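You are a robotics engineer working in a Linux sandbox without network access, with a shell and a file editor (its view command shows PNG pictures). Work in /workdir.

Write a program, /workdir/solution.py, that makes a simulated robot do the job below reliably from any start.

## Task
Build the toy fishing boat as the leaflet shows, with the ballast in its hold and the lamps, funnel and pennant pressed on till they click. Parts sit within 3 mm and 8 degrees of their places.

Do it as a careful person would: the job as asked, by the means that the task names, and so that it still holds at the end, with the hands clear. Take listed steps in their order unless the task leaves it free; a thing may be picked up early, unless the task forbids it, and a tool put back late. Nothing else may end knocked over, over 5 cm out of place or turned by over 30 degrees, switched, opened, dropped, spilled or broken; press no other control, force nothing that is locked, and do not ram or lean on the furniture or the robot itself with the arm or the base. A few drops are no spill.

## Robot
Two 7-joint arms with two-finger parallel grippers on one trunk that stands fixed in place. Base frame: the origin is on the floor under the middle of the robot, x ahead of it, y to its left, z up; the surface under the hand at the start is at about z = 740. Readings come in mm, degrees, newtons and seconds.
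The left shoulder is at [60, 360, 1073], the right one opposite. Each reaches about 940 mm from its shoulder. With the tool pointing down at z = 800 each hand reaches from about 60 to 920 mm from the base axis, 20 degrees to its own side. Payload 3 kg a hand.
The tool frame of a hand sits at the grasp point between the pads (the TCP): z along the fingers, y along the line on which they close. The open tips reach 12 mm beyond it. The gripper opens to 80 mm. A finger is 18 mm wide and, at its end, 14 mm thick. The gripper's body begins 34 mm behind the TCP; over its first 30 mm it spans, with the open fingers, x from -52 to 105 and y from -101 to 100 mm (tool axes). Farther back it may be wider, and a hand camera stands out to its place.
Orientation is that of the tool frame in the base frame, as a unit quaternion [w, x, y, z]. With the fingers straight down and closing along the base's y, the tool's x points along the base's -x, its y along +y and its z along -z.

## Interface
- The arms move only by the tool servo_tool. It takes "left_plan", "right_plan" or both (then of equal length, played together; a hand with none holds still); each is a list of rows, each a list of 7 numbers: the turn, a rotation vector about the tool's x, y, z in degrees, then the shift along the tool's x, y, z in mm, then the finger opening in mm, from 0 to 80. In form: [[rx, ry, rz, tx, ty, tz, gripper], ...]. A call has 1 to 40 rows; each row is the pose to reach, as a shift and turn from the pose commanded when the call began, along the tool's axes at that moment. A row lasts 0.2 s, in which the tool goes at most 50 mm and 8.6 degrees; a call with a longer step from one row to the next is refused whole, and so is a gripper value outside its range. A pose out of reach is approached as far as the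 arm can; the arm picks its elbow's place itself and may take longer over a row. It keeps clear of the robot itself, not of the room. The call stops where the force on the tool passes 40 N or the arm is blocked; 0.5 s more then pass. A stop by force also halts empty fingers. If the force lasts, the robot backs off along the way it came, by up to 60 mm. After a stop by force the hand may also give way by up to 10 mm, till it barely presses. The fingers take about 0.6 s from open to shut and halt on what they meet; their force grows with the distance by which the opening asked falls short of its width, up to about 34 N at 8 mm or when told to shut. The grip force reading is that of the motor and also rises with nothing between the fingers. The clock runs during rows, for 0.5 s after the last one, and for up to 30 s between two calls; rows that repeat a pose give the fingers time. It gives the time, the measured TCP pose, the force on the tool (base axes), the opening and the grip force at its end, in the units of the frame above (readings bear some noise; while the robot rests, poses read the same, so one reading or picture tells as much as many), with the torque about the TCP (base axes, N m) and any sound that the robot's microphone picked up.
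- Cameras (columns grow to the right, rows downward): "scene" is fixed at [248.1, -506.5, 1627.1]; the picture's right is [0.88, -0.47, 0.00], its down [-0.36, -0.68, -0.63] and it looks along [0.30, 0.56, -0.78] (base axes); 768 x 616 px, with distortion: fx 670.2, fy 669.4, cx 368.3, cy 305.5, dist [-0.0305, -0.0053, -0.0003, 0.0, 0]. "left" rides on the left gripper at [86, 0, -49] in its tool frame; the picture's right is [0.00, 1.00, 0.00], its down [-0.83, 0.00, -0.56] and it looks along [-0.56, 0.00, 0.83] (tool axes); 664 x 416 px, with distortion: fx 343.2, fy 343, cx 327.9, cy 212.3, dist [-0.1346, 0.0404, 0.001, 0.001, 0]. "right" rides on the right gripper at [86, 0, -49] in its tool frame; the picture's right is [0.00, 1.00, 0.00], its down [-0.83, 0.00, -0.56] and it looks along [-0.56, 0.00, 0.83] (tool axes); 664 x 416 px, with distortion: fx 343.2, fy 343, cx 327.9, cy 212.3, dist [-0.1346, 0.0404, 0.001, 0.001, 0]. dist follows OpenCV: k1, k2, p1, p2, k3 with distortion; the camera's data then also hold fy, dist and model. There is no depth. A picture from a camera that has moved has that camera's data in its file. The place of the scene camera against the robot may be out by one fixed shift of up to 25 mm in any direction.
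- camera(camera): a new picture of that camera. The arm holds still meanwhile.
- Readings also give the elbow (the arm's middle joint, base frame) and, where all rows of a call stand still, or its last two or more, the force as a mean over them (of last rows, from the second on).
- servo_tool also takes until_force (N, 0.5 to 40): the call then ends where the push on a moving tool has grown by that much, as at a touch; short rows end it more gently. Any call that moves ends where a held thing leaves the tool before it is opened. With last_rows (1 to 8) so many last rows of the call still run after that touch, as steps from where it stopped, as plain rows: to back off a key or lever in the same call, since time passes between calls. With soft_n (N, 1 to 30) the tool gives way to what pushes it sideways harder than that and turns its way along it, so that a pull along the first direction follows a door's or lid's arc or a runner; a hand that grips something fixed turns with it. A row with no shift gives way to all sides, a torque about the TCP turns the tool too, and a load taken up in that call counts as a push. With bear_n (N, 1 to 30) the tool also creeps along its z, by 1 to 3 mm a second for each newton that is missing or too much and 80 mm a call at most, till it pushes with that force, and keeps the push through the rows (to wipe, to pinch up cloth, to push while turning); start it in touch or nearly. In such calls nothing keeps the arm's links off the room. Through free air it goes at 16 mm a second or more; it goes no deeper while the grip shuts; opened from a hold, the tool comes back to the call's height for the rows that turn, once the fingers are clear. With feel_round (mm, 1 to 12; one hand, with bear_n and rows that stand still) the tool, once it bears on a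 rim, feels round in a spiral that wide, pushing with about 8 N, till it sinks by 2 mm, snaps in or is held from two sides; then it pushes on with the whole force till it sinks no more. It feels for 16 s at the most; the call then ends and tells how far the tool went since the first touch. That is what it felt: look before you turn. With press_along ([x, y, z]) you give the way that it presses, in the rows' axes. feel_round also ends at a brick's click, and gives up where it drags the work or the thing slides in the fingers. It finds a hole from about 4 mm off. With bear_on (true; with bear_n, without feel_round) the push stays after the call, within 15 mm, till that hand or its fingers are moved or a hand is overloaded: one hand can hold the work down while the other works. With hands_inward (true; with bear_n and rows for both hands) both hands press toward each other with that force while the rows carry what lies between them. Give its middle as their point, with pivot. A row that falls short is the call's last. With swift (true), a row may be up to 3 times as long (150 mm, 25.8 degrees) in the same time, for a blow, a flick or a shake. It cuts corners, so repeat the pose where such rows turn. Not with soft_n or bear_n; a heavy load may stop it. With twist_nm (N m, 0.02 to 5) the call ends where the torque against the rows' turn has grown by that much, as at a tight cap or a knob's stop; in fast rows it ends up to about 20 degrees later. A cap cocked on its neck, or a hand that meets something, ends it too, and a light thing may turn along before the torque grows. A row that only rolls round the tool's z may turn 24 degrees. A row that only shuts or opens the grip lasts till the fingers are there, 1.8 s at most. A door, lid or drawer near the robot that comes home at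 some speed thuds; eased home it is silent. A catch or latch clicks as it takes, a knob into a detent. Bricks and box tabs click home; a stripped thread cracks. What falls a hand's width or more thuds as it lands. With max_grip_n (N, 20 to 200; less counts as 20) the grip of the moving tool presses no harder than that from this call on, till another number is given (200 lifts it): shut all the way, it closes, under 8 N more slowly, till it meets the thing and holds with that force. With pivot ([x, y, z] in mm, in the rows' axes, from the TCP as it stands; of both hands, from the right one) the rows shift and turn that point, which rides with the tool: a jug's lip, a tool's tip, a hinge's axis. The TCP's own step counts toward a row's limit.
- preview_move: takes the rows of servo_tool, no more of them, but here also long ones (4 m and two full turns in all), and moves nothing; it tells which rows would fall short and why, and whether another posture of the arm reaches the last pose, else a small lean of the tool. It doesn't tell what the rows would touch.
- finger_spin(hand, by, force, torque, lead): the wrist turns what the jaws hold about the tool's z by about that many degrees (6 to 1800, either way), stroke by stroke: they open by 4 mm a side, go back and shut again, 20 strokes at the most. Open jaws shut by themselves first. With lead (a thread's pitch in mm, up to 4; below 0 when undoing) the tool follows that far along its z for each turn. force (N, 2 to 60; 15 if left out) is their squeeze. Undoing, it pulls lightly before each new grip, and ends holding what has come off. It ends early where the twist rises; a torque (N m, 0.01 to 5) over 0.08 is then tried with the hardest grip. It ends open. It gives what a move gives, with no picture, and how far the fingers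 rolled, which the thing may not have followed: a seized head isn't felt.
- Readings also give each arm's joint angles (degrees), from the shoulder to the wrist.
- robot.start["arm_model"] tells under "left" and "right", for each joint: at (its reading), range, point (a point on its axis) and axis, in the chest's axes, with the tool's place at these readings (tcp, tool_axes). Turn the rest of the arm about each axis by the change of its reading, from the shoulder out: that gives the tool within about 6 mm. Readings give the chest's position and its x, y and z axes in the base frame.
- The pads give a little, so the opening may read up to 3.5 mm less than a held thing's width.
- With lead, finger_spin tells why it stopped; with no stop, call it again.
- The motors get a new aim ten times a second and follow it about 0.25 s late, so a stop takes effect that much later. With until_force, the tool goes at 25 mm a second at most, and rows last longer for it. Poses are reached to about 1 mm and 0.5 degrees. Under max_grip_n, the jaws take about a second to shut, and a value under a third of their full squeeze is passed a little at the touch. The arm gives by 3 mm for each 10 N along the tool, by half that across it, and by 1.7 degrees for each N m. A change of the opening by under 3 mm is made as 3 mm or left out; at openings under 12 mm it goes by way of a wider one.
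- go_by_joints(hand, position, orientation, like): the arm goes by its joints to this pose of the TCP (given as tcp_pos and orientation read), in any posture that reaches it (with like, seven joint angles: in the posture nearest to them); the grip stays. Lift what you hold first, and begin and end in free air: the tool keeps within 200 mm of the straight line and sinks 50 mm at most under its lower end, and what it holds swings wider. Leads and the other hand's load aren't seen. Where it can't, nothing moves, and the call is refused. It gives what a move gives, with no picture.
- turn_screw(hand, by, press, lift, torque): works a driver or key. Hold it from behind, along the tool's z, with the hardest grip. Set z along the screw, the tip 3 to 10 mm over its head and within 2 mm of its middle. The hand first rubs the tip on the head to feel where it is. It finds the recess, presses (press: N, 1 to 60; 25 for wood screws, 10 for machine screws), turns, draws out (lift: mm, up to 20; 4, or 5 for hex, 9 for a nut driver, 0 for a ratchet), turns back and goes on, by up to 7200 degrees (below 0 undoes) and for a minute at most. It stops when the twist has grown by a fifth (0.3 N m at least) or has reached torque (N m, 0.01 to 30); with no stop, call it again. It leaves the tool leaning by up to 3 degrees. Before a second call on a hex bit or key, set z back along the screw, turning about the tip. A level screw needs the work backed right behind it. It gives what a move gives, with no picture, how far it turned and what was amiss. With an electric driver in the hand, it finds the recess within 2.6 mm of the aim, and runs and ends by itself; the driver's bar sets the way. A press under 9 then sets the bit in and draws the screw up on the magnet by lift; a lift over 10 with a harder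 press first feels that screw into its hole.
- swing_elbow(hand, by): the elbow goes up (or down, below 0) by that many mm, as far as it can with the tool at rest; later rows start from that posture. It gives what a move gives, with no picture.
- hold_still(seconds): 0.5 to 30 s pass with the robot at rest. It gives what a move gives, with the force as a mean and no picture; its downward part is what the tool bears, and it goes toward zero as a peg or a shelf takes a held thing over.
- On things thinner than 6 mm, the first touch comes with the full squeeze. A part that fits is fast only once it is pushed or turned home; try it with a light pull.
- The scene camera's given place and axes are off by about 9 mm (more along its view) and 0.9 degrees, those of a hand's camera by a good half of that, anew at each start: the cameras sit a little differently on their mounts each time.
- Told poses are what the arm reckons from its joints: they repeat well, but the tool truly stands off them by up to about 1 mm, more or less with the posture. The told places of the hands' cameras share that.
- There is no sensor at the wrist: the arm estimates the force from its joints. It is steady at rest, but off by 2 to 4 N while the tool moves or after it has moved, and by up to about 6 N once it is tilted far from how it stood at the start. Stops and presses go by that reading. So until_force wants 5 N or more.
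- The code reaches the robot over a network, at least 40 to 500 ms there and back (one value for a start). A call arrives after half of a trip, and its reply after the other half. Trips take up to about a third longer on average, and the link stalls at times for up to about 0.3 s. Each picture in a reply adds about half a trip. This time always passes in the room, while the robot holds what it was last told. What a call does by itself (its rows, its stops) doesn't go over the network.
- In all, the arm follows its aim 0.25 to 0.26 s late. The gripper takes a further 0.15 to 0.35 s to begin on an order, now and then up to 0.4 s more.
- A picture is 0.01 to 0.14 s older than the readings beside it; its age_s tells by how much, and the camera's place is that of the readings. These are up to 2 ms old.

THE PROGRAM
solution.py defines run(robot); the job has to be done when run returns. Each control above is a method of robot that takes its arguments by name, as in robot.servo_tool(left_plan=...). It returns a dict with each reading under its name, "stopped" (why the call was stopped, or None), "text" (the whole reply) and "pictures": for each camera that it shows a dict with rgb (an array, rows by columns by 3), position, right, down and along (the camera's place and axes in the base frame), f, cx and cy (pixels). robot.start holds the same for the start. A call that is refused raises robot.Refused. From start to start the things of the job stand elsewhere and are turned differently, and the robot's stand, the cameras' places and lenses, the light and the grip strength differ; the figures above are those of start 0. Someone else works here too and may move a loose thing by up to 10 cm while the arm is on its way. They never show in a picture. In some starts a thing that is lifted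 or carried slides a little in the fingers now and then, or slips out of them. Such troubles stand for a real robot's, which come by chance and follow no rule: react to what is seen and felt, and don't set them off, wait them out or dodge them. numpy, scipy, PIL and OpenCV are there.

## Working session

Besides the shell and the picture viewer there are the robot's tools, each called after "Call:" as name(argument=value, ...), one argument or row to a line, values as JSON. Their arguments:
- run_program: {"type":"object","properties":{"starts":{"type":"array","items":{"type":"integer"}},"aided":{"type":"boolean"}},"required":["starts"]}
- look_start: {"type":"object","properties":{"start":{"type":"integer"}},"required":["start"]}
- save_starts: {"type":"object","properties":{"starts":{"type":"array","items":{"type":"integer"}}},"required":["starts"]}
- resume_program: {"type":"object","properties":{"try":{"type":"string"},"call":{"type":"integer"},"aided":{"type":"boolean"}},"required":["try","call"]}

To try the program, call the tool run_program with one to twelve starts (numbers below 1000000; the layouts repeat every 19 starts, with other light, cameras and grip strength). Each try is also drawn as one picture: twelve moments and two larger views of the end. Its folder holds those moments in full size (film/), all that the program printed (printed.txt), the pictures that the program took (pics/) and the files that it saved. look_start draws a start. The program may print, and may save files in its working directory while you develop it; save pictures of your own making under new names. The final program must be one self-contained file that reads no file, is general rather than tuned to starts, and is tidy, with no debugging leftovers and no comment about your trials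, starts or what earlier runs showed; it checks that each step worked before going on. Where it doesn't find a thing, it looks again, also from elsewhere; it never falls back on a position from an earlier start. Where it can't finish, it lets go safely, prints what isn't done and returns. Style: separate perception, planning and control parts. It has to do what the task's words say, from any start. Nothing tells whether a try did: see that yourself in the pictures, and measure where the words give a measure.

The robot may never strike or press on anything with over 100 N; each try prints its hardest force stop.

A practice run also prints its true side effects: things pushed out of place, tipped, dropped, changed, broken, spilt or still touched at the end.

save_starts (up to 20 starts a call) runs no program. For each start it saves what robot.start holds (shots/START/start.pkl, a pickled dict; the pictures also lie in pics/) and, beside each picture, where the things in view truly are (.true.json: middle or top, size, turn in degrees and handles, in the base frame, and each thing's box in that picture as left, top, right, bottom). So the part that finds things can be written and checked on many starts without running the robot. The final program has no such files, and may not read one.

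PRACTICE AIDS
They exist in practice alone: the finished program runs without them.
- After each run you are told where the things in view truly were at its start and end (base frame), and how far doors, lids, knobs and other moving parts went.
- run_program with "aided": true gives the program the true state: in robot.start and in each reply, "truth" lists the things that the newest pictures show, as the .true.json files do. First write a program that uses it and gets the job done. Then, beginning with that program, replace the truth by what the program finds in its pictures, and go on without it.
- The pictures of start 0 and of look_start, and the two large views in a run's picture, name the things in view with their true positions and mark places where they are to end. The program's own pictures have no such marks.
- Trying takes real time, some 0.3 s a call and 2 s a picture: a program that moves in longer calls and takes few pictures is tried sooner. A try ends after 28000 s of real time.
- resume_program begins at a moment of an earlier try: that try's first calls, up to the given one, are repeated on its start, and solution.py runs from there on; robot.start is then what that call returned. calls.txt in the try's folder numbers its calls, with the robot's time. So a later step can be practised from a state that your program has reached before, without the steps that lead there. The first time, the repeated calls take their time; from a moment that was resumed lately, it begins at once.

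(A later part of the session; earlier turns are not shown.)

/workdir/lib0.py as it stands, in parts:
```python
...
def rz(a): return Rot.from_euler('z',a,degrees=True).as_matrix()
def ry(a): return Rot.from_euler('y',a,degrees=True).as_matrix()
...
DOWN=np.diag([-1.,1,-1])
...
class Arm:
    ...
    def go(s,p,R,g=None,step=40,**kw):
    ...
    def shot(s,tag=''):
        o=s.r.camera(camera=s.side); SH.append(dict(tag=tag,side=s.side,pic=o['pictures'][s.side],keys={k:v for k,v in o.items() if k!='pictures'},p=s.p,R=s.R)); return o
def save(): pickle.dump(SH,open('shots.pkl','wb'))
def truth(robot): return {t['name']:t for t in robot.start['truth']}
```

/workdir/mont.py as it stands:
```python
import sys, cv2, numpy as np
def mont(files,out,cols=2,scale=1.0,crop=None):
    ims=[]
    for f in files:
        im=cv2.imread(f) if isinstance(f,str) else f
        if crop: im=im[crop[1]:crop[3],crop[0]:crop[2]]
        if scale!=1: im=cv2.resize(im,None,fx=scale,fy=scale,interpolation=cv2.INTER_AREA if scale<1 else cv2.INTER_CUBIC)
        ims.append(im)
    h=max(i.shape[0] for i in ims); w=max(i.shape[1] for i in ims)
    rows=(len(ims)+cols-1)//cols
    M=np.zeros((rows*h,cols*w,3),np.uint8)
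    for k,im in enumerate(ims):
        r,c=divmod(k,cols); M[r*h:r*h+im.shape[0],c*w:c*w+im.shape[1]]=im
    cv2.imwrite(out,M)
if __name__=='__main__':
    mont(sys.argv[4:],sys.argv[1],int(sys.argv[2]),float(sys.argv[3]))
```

View /workdir/v/a.png

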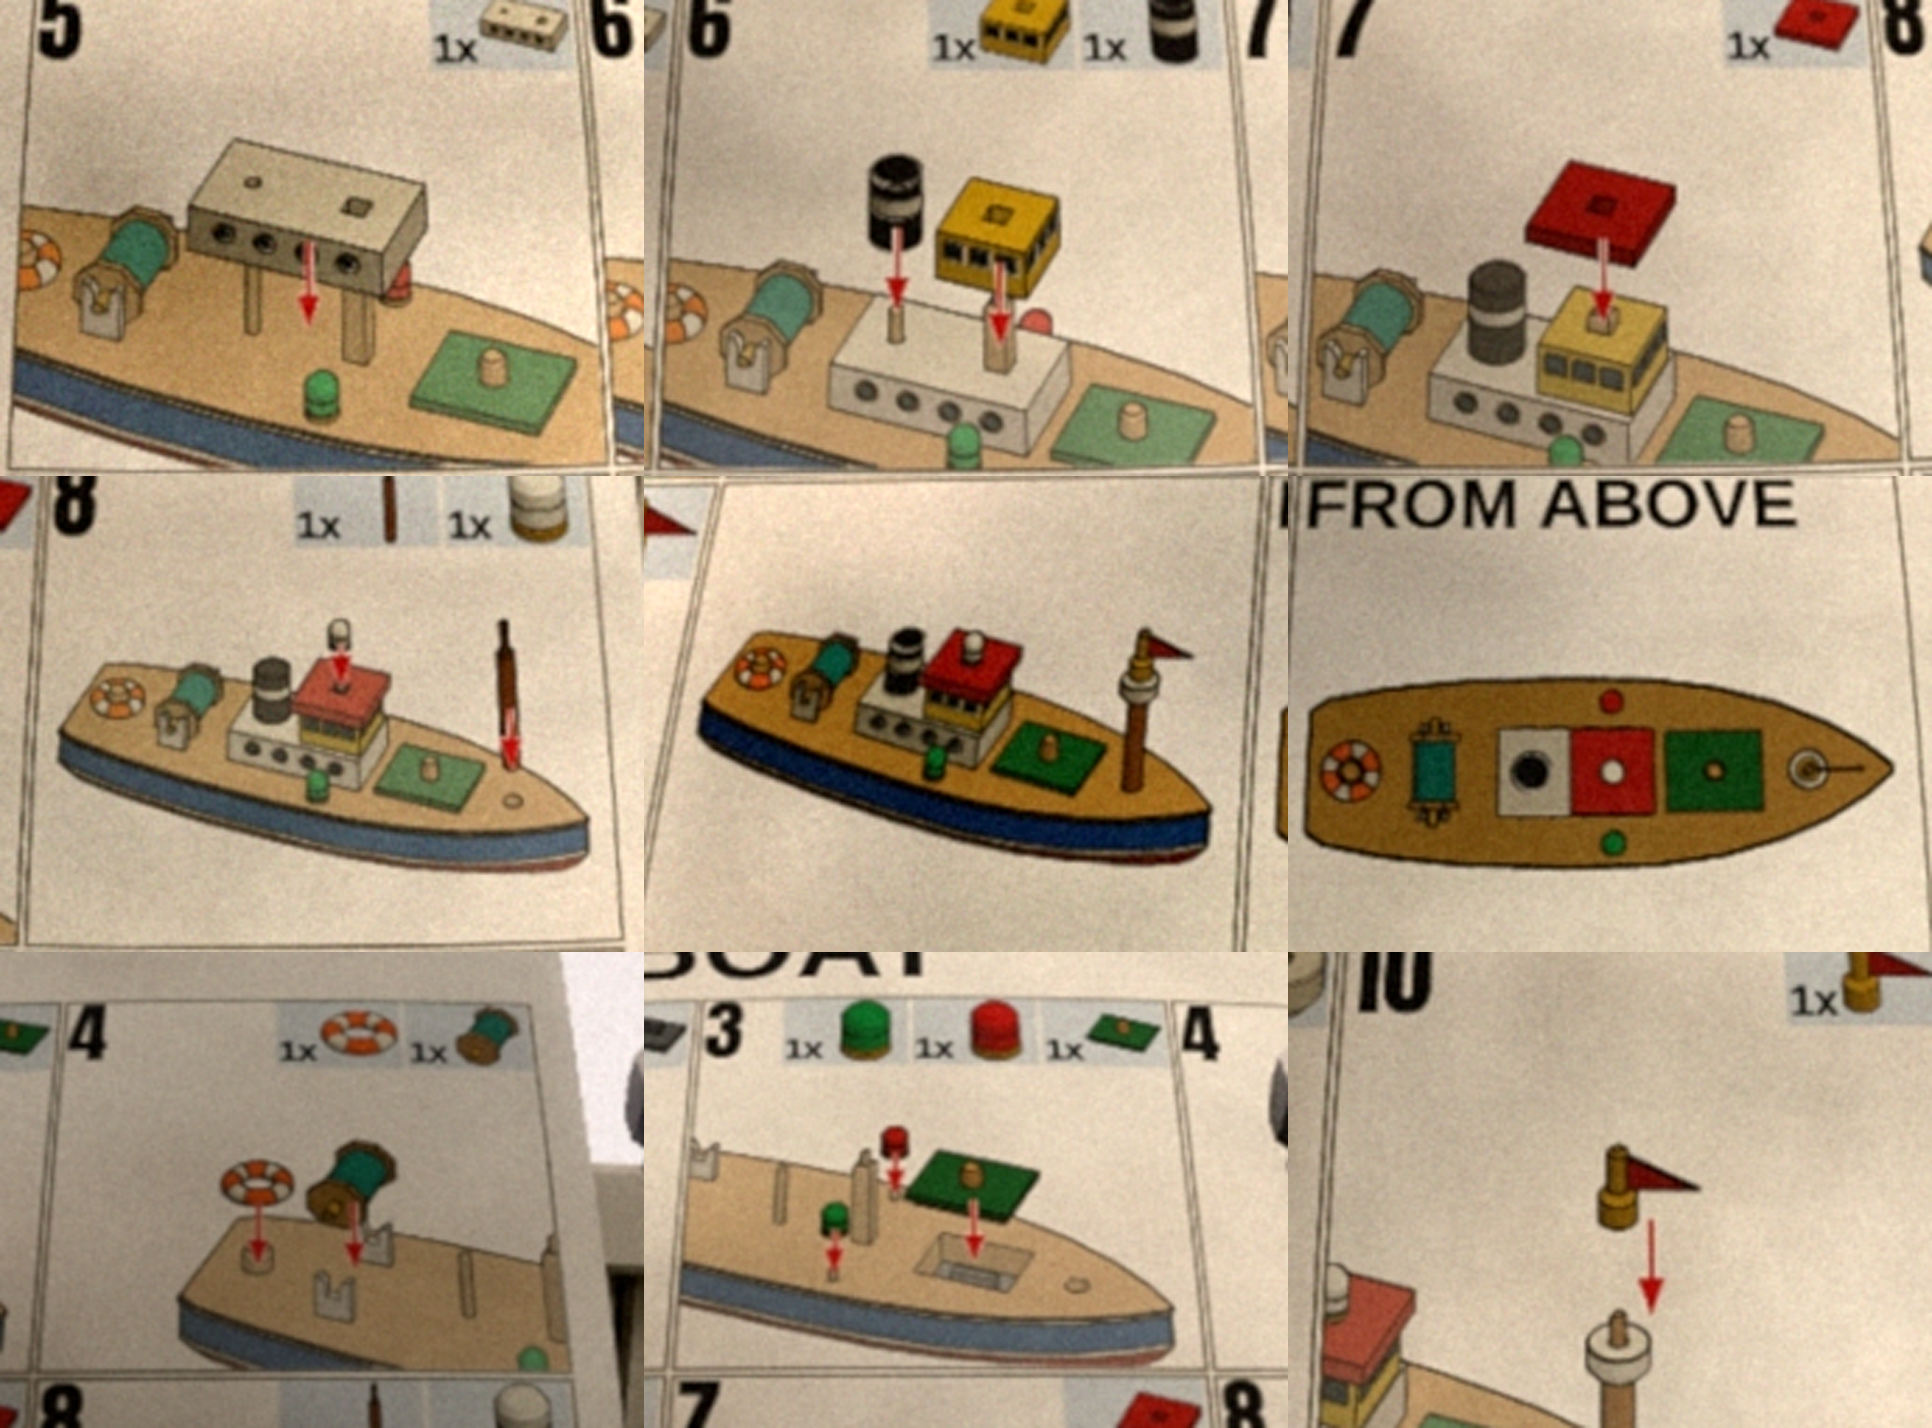

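```bash
cd /workdir; cat lib0.py > solution.py; cat >> solution.py <<'E'
def look(a,target,yaw,dist,tilt=0,tag=''):
    Rr=rz(yaw)@ry(tilt)@DOWN
    cam=np.array([86,0,-49.]); al=np.array([-0.56,0,0.83])
    p=np.array(target)-Rr@(cam+al*dist)
    a.go(p,Rr); a.shot(tag)
def run(robot):
    R=Arm(robot,'right'); L=Arm(robot,'left')
    T=truth(robot)
    R.go([400,-450,1080],DOWN)
    for yaw in (0,-90,-160,-45,45,90,0):
        look(L,[610,100,800],yaw,260,0,'hull')
    for yaw in (0,-90,90):
        for y in (220,130,50,-20):
            if yaw==90 and y<100: continue
            look(L,[610,y,800],yaw,170,0,'hull')
        L.go([610,150,1000],L.R)
    L.go([610,150,1000],DOWN)
    for n in ('deck house','wheelhouse roof','wheelhouse','net drum','ship funnel','toy lifebuoy'):
        c=np.array(T[n]['centre'])
        for yaw in (0,-90,90):
            L.go([*L.p[:2],950],L.R)
            L.go([*c[:2],950],rz(yaw)@DOWN)
            look(L,c,yaw,135 if n not in('wheelhouse roof',) else 150,0,n)
    L.go([*L.p[:2],1000],L.R)
    L.go([400,450,1080],DOWN)
    for n in ('roof lamp','lookout tub','hatch cover','pennant','port lamp','ballast weight','mast'):
        c=np.array(T[n]['centre'])
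        for yaw in (0,-90,90):
            R.go([*R.p[:2],950],R.R)
            R.go([*c[:2],950],rz(yaw)@DOWN)
            look(R,c,yaw,135 if n not in('mast',) else 170,0,n)
    R.go([*R.p[:2],1000],R.R)
    R.go([610,0,1000],DOWN)
    for yaw in (0,-90,-45,45,90,160,90,0):
        look(R,[610,50,800],yaw,260,0,'hull')
    save()
E
```

```text
(no output)
```

Call:
run_program(
  starts=[0],
  aided=true,
)

```text
start 0: the program ran to its end; ended at 354 s after 215 calls; force stops 0; side effects: none; picture: runs/005_start0/film.png
truly, at the start (base frame, mm): ballast weight middle [717.0, -320.0, 750.0], turned 56.0 degrees; hatch cover middle [543.0, -148.0, 751.0], turned 68.0 degrees; deck house middle [468.0, 300.0, 752.0], turned 79.0 degrees; wheelhouse middle [679.0, 399.0, 753.0], turned 76.0 degrees; wheelhouse roof middle [468.0, 108.0, 744.0], turned -25.0 degrees; net drum middle [700.0, 325.0, 755.0], turned 121.0 degrees; toy lifebuoy middle [784.0, 209.0, 745.0], turned 125.0 degrees; mast middle [660.0, -197.0, 809.0], turned -61.0 degrees; lookout tub middle [453.0, -150.0, 747.0], turned -123.0 degrees; roof lamp middle [381.0, 26.0, 747.0], turned 42.0 degrees; port lamp middle [576.0, -337.0, 747.0], turned 30.0 degrees; starboard lamp middle [738.0, -99.0, 747.0], turned 138.0 degrees; ship funnel middle [805.0, 288.0, 752.0], turned 45.0 degrees; pennant middle [576.0, -271.0, 745.0], turned 109.0 degrees; toy hull middle [610.0, 100.0, 809.0], turned -90.0 degrees; mast block middle [660.0, -197.0, 754.0], turned -61.0 degrees
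truly, at the end (base frame, mm): ballast weight middle [717.0, -320.0, 750.0], turned 56.0 degrees; hatch cover middle [543.0, -148.0, 751.0], turned 68.0 degrees; deck house middle [468.0, 300.0, 752.0], turned 79.0 degrees; wheelhouse middle [679.0, 399.0, 753.0], turned 76.0 degrees; wheelhouse roof middle [468.0, 108.0, 744.0], turned -25.0 degrees; net drum middle [700.0, 325.0, 755.0], turned 121.0 degrees; toy lifebuoy middle [784.0, 209.0, 745.0], turned 125.0 degrees; mast middle [660.0, -197.0, 809.0], turned -61.0 degrees; lookout tub middle [453.0, -150.0, 747.0], turned -123.0 degrees; roof lamp middle [381.0, 26.0, 747.0], turned 42.0 degrees; starboard lamp middle [738.0, -99.0, 747.0], turned 138.0 degrees; ship funnel middle [805.0, 288.0, 752.0], turned 45.0 degrees; pennant middle [576.0, -271.0, 745.0], turned 109.0 degrees; toy hull middle [610.0, 100.0, 809.0], turned -90.0 degrees; mast block middle [660.0, -197.0, 754.0], turned -61.0 degrees; leaflet middle [943.0, 104.0, 873.0], turned -90.0 degrees
m and 0.0 degrees)', "right joints allow a turn about the tool's z of: [0.0, -350.0]"]
right [ 660.1 -190.1  950. ] [-1.1 -0.5 -0.3] 0.2 None 325.4 [-0.5, 0.6, 0.2] 79.9 ["right joints allow a turn about the tool's z of: [0.0, -350.0]"]
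right [ 660. -197.  950.] [-0.8 -0.8  0. ] 0.38 None 330.7 [-0.9, 0.6, -0.9] 79.9 ["right joints allow a turn about the tool's z of: [180.0, -170.0]"]
right [ 660.  -206.2  901.1] [-0.9 -0.6 -0.3] 0.4 None 331.9 [0.7, 0.7, 0.0] 79.9 ["right joints allow a turn about the tool's z of: [180.0, -170.0]"]
right [ 660.  -206.2 1000. ] [-1.1 -0.5  0.3] 0.38 None 333.3 [-1.5, 0.7, -2.1] 79.9 ["right joints allow a turn about the tool's z of: [180.0, -170.0]"]
right [ 610.    0. 1000.] [-1.4 -1.1  0.7] 0.11 None 336.4 [-0.6, -0.4, -0.1] 79.9 ["right joints allow a turn about the tool's z of: [60.0, -270.0]"]
right [550.4  50.  966.8] [-1.5 -0.9 -0.2] 0.11 None 337.9 [0.0, 0.9, 0.3] 79.9 ["right joints allow a turn about the tool's z of: [50.0, -280.0]"]
right [610.  109.6 966.8] [-36.8 -37.8  -0.4] 52.55 None 339.8 [-0.3, 2.4, 0.7] 79.9 ['right hand out of reach, approached as far as the arm can: row 6 (row 6: joint 1 at its end (1 is at the shoulder); short by 9.0 mm and 8.0 degrees)', "right joints allow a turn about the tool's z of: [0.0, -320.0]"]
right [567.9  92.1 966.8] [  5.  -20.2  -0.3] 7.82 None 340.6 [-0.5, 2.4, 0.8] 79.9 ['right hand out of reach, approached as far as the arm can: row 1 (row 1: joint 1 at its end (1 is at the shoulder); short by 21.0 mm and 8.0 degrees)', "right joints allow a turn about the tool's z of: [0.0, -320.0]"]
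right [567.9   7.9 966.8] [-0.3  0.2  0.4] 0.12 None 343.6 [-0.2, -0.9, -1.3] 79.9 ["right joints allow a turn about the tool's z of: [90.0, -240.0]"]
right [610.   -9.6 966.8] [0.1 0.2 0.6] 0.3 None 345.6 [0.0, 1.4, -0.3] 79.9 ["right joints allow a turn about the tool's z of: [140.0, -180.0]"]
right [666.   29.6 966.8] [-8.3 -8.9  0.4] 12.05 None 347.9 [-1.4, 0.4, 0.4] 79.9 ['right hand out of reach, approached as far as the arm can: row 8 (row 8: joint 1 at its end (1 is at the shoulder); short by 4.0 mm and 4.0 degrees)', "right joints allow a turn about the tool's z of: [200.0, -120.0]"]
right [610.   -9.6 966.8] [-0.4  0.8  0.2] 0.23 None 350.3 [1.0, -0.6, 0.2] 79.9 ["right joints allow a turn about the tool's z of: [150.0, -180.0]"]
right [550.4  50.  966.8] [ 0.   0.5 -0.2] 0.32 None 353.5 [-0.5, 0.4, -0.4] 79.9 ["right joints allow a turn about the tool's z of: [50.0, -280.0]"]
```

```bash
cd /workdir; cut -c1-230 runs/005_start0/printed.txt | sed 's/joints allow a turn about the tool.s z of//' | grep -v "^$" | awk 'NR<=200' | grep -E "out of reach|leant" | cut -c1-260 | head -30; python3 - <<'E'
import cv2,pickle,numpy as np
from mont import mont
S=pickle.load(open('runs/005_start0/shots.pkl','rb'))
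print([(i,s['tag']) for i,s in enumerate(S)])
ims=[s['pic']['rgb'][:,:,::-1] for s in S]
mont(ims[7:17],'v/a.png',3,0.95)
E
```

```text
right [ 543.  -158.4  814. ] [  0.    7.6 125.6] 0.64 None 241.6 [-1.4, -0.3, -0.1] 79.9 ['right hand out of reach, approached as far as the arm can: row 1 (row 1: joint 1, 7 at its end (1 is at the shoulder); short by 24.0 mm and
right [ 660.  -187.8  901.1] [ 0.1 -2.3 13.4] 0.34 None 324.4 [-0.3, -0.3, -1.2] 79.9 ['right hand out of reach, approached as far as the arm can: row 2 (row 2: joint 1, 7 at its end (1 is at the shoulder); short by 13.0 mm and 0.
right [610.  109.6 966.8] [-36.8 -37.8  -0.4] 52.55 None 339.8 [-0.3, 2.4, 0.7] 79.9 ['right hand out of reach, approached as far as the arm can: row 6 (row 6: joint 1 at its end (1 is at the shoulder); short by 9.0 mm and 8.0 deg
right [567.9  92.1 966.8] [  5.  -20.2  -0.3] 7.82 None 340.6 [-0.5, 2.4, 0.8] 79.9 ['right hand out of reach, approached as far as the arm can: row 1 (row 1: joint 1 at its end (1 is at the shoulder); short by 21.0 mm and 8.0 deg
right [666.   29.6 966.8] [-8.3 -8.9  0.4] 12.05 None 347.9 [-1.4, 0.4, 0.4] 79.9 ['right hand out of reach, approached as far as the arm can: row 8 (row 8: joint 1 at its end (1 is at the shoulder); short by 4.0 mm and 4.0 degree
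[(0, 'hull'), (1, 'hull'), (2, 'hull'), (3, 'hull'), (4, 'hull'), (5, 'hull'), (6, 'hull'), (7, 'hull'), (8, 'hull'), (9, 'hull'), (10, 'hull'), (11, 'hull'), (12, 'hull'), (13, 'hull'), (14, 'hull'), (15, 'hull'), (16, 'hull'), (17, 'deck house'), (18, 'deck house'), (19, 'deck house'), (20, 'wheelhouse roof'), (21, 'wheelhouse roof'), (22, 'wheelhouse roof'), (23, 'wheelhouse'), (24, 'wheelhouse'), (25, 'wheelhouse'), (26, 'net drum'), (27, 'net drum'), (28, 'net drum'), (29, 'ship funnel'), (30, 'ship funnel'), (31, 'ship funnel'), (32, 'toy lifebuoy'), (33, 'toy lifebuoy'), (34, 'toy lifebuoy'), (35, 'roof lamp'), (36, 'roof lamp'), (37, 'roof lamp'), (38, 'lookout tub'), (39, 'lookout tub'), (40, 'lookout tub'), (41, 'hatch cover'), (42, 'hatch cover'), (43, 'hatch cover'), (44, 'pennant'), (45, 'pennant'), (46, 'pennant'), (47, 'port lamp'), (48, 'port lamp'), (49, 'port lamp'), (50, 'ballast weight'), (51, 'ballast weight'), (52, 'ballast weight'), (53, 'mast'), (54, 'mast'), (55, 'mast'), (56, 'hull'), (57, 'hull'), (58, 'hull'), (59, 'hull'), (60, 'hull'), (61, 'hull'), (62, 'hull'), (63, 'hull')]
```

View /workdir/v/a.png

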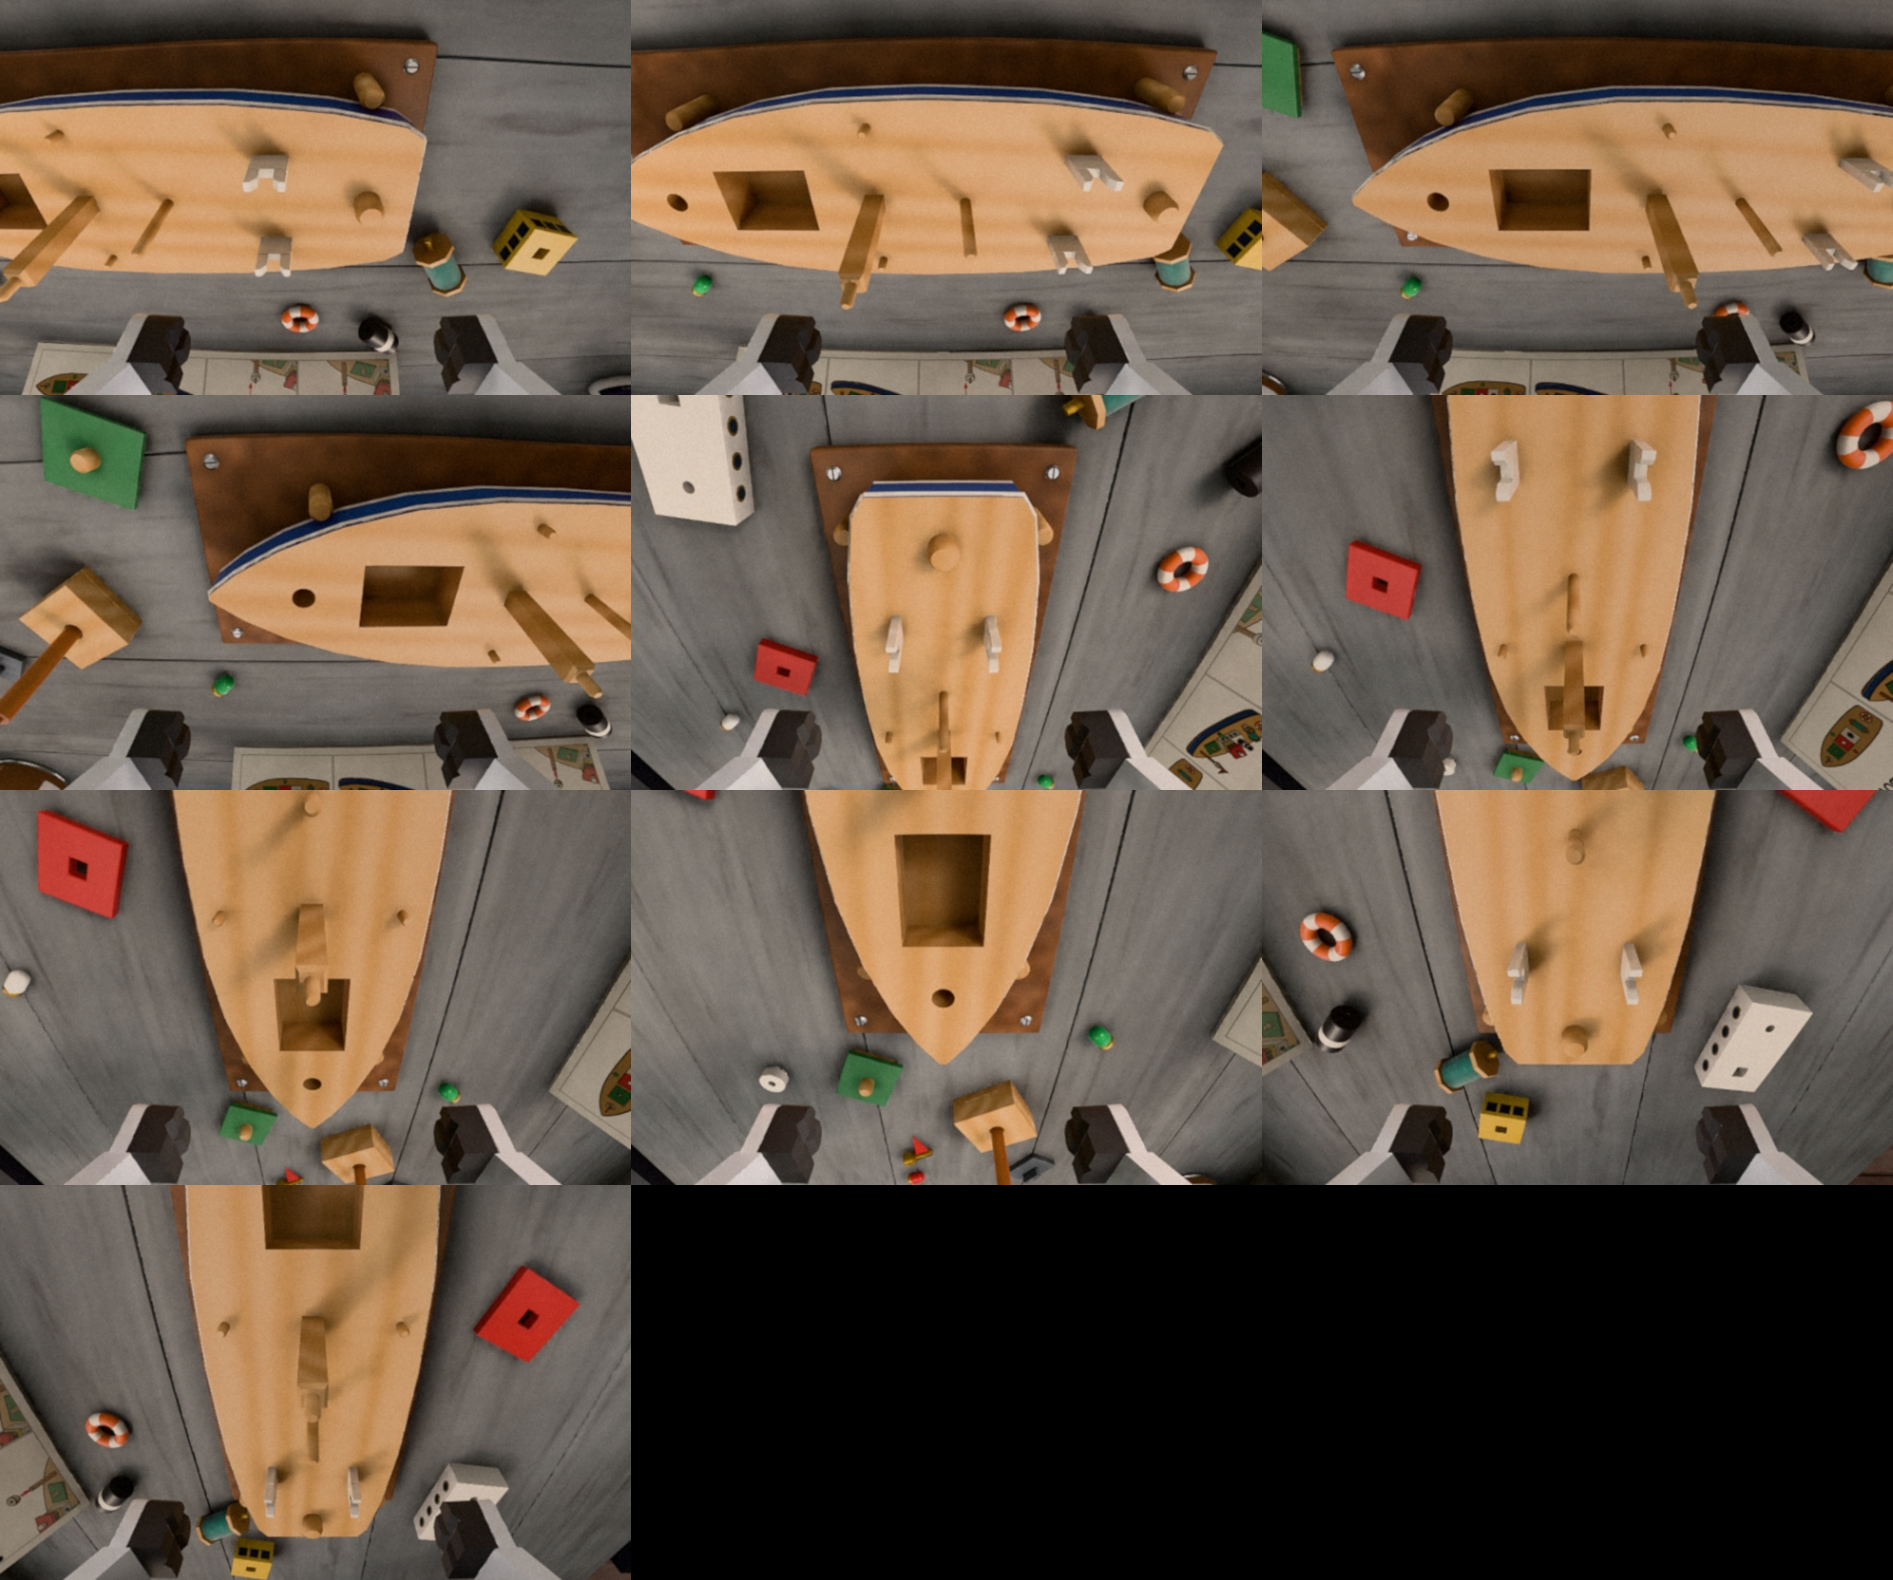

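```bash
cd /workdir; python3 - <<'E'
import cv2,pickle,numpy as np
from mont import mont
S=pickle.load(open('runs/005_start0/shots.pkl','rb'))
ims=[s['pic']['rgb'][:,:,::-1] for s in S]
mont(ims[17:35],'v/a.png',3,1.9,crop=(168,90,488,330))
mont(ims[17:26],'v/a.png',3,1.9,crop=(168,70,488,350))
mont(ims[26:35],'v/b.png',3,2.6,crop=(208,110,448,310))
mont(ims[35:41]+ims[44:50],'v/c.png',4,3.2,crop=(253,137,403,287))
mont(ims[41:44]+ims[50:56],'v/d.png',3,1.9,crop=(168,90,488,390))
E
```

```text
(no output)
```

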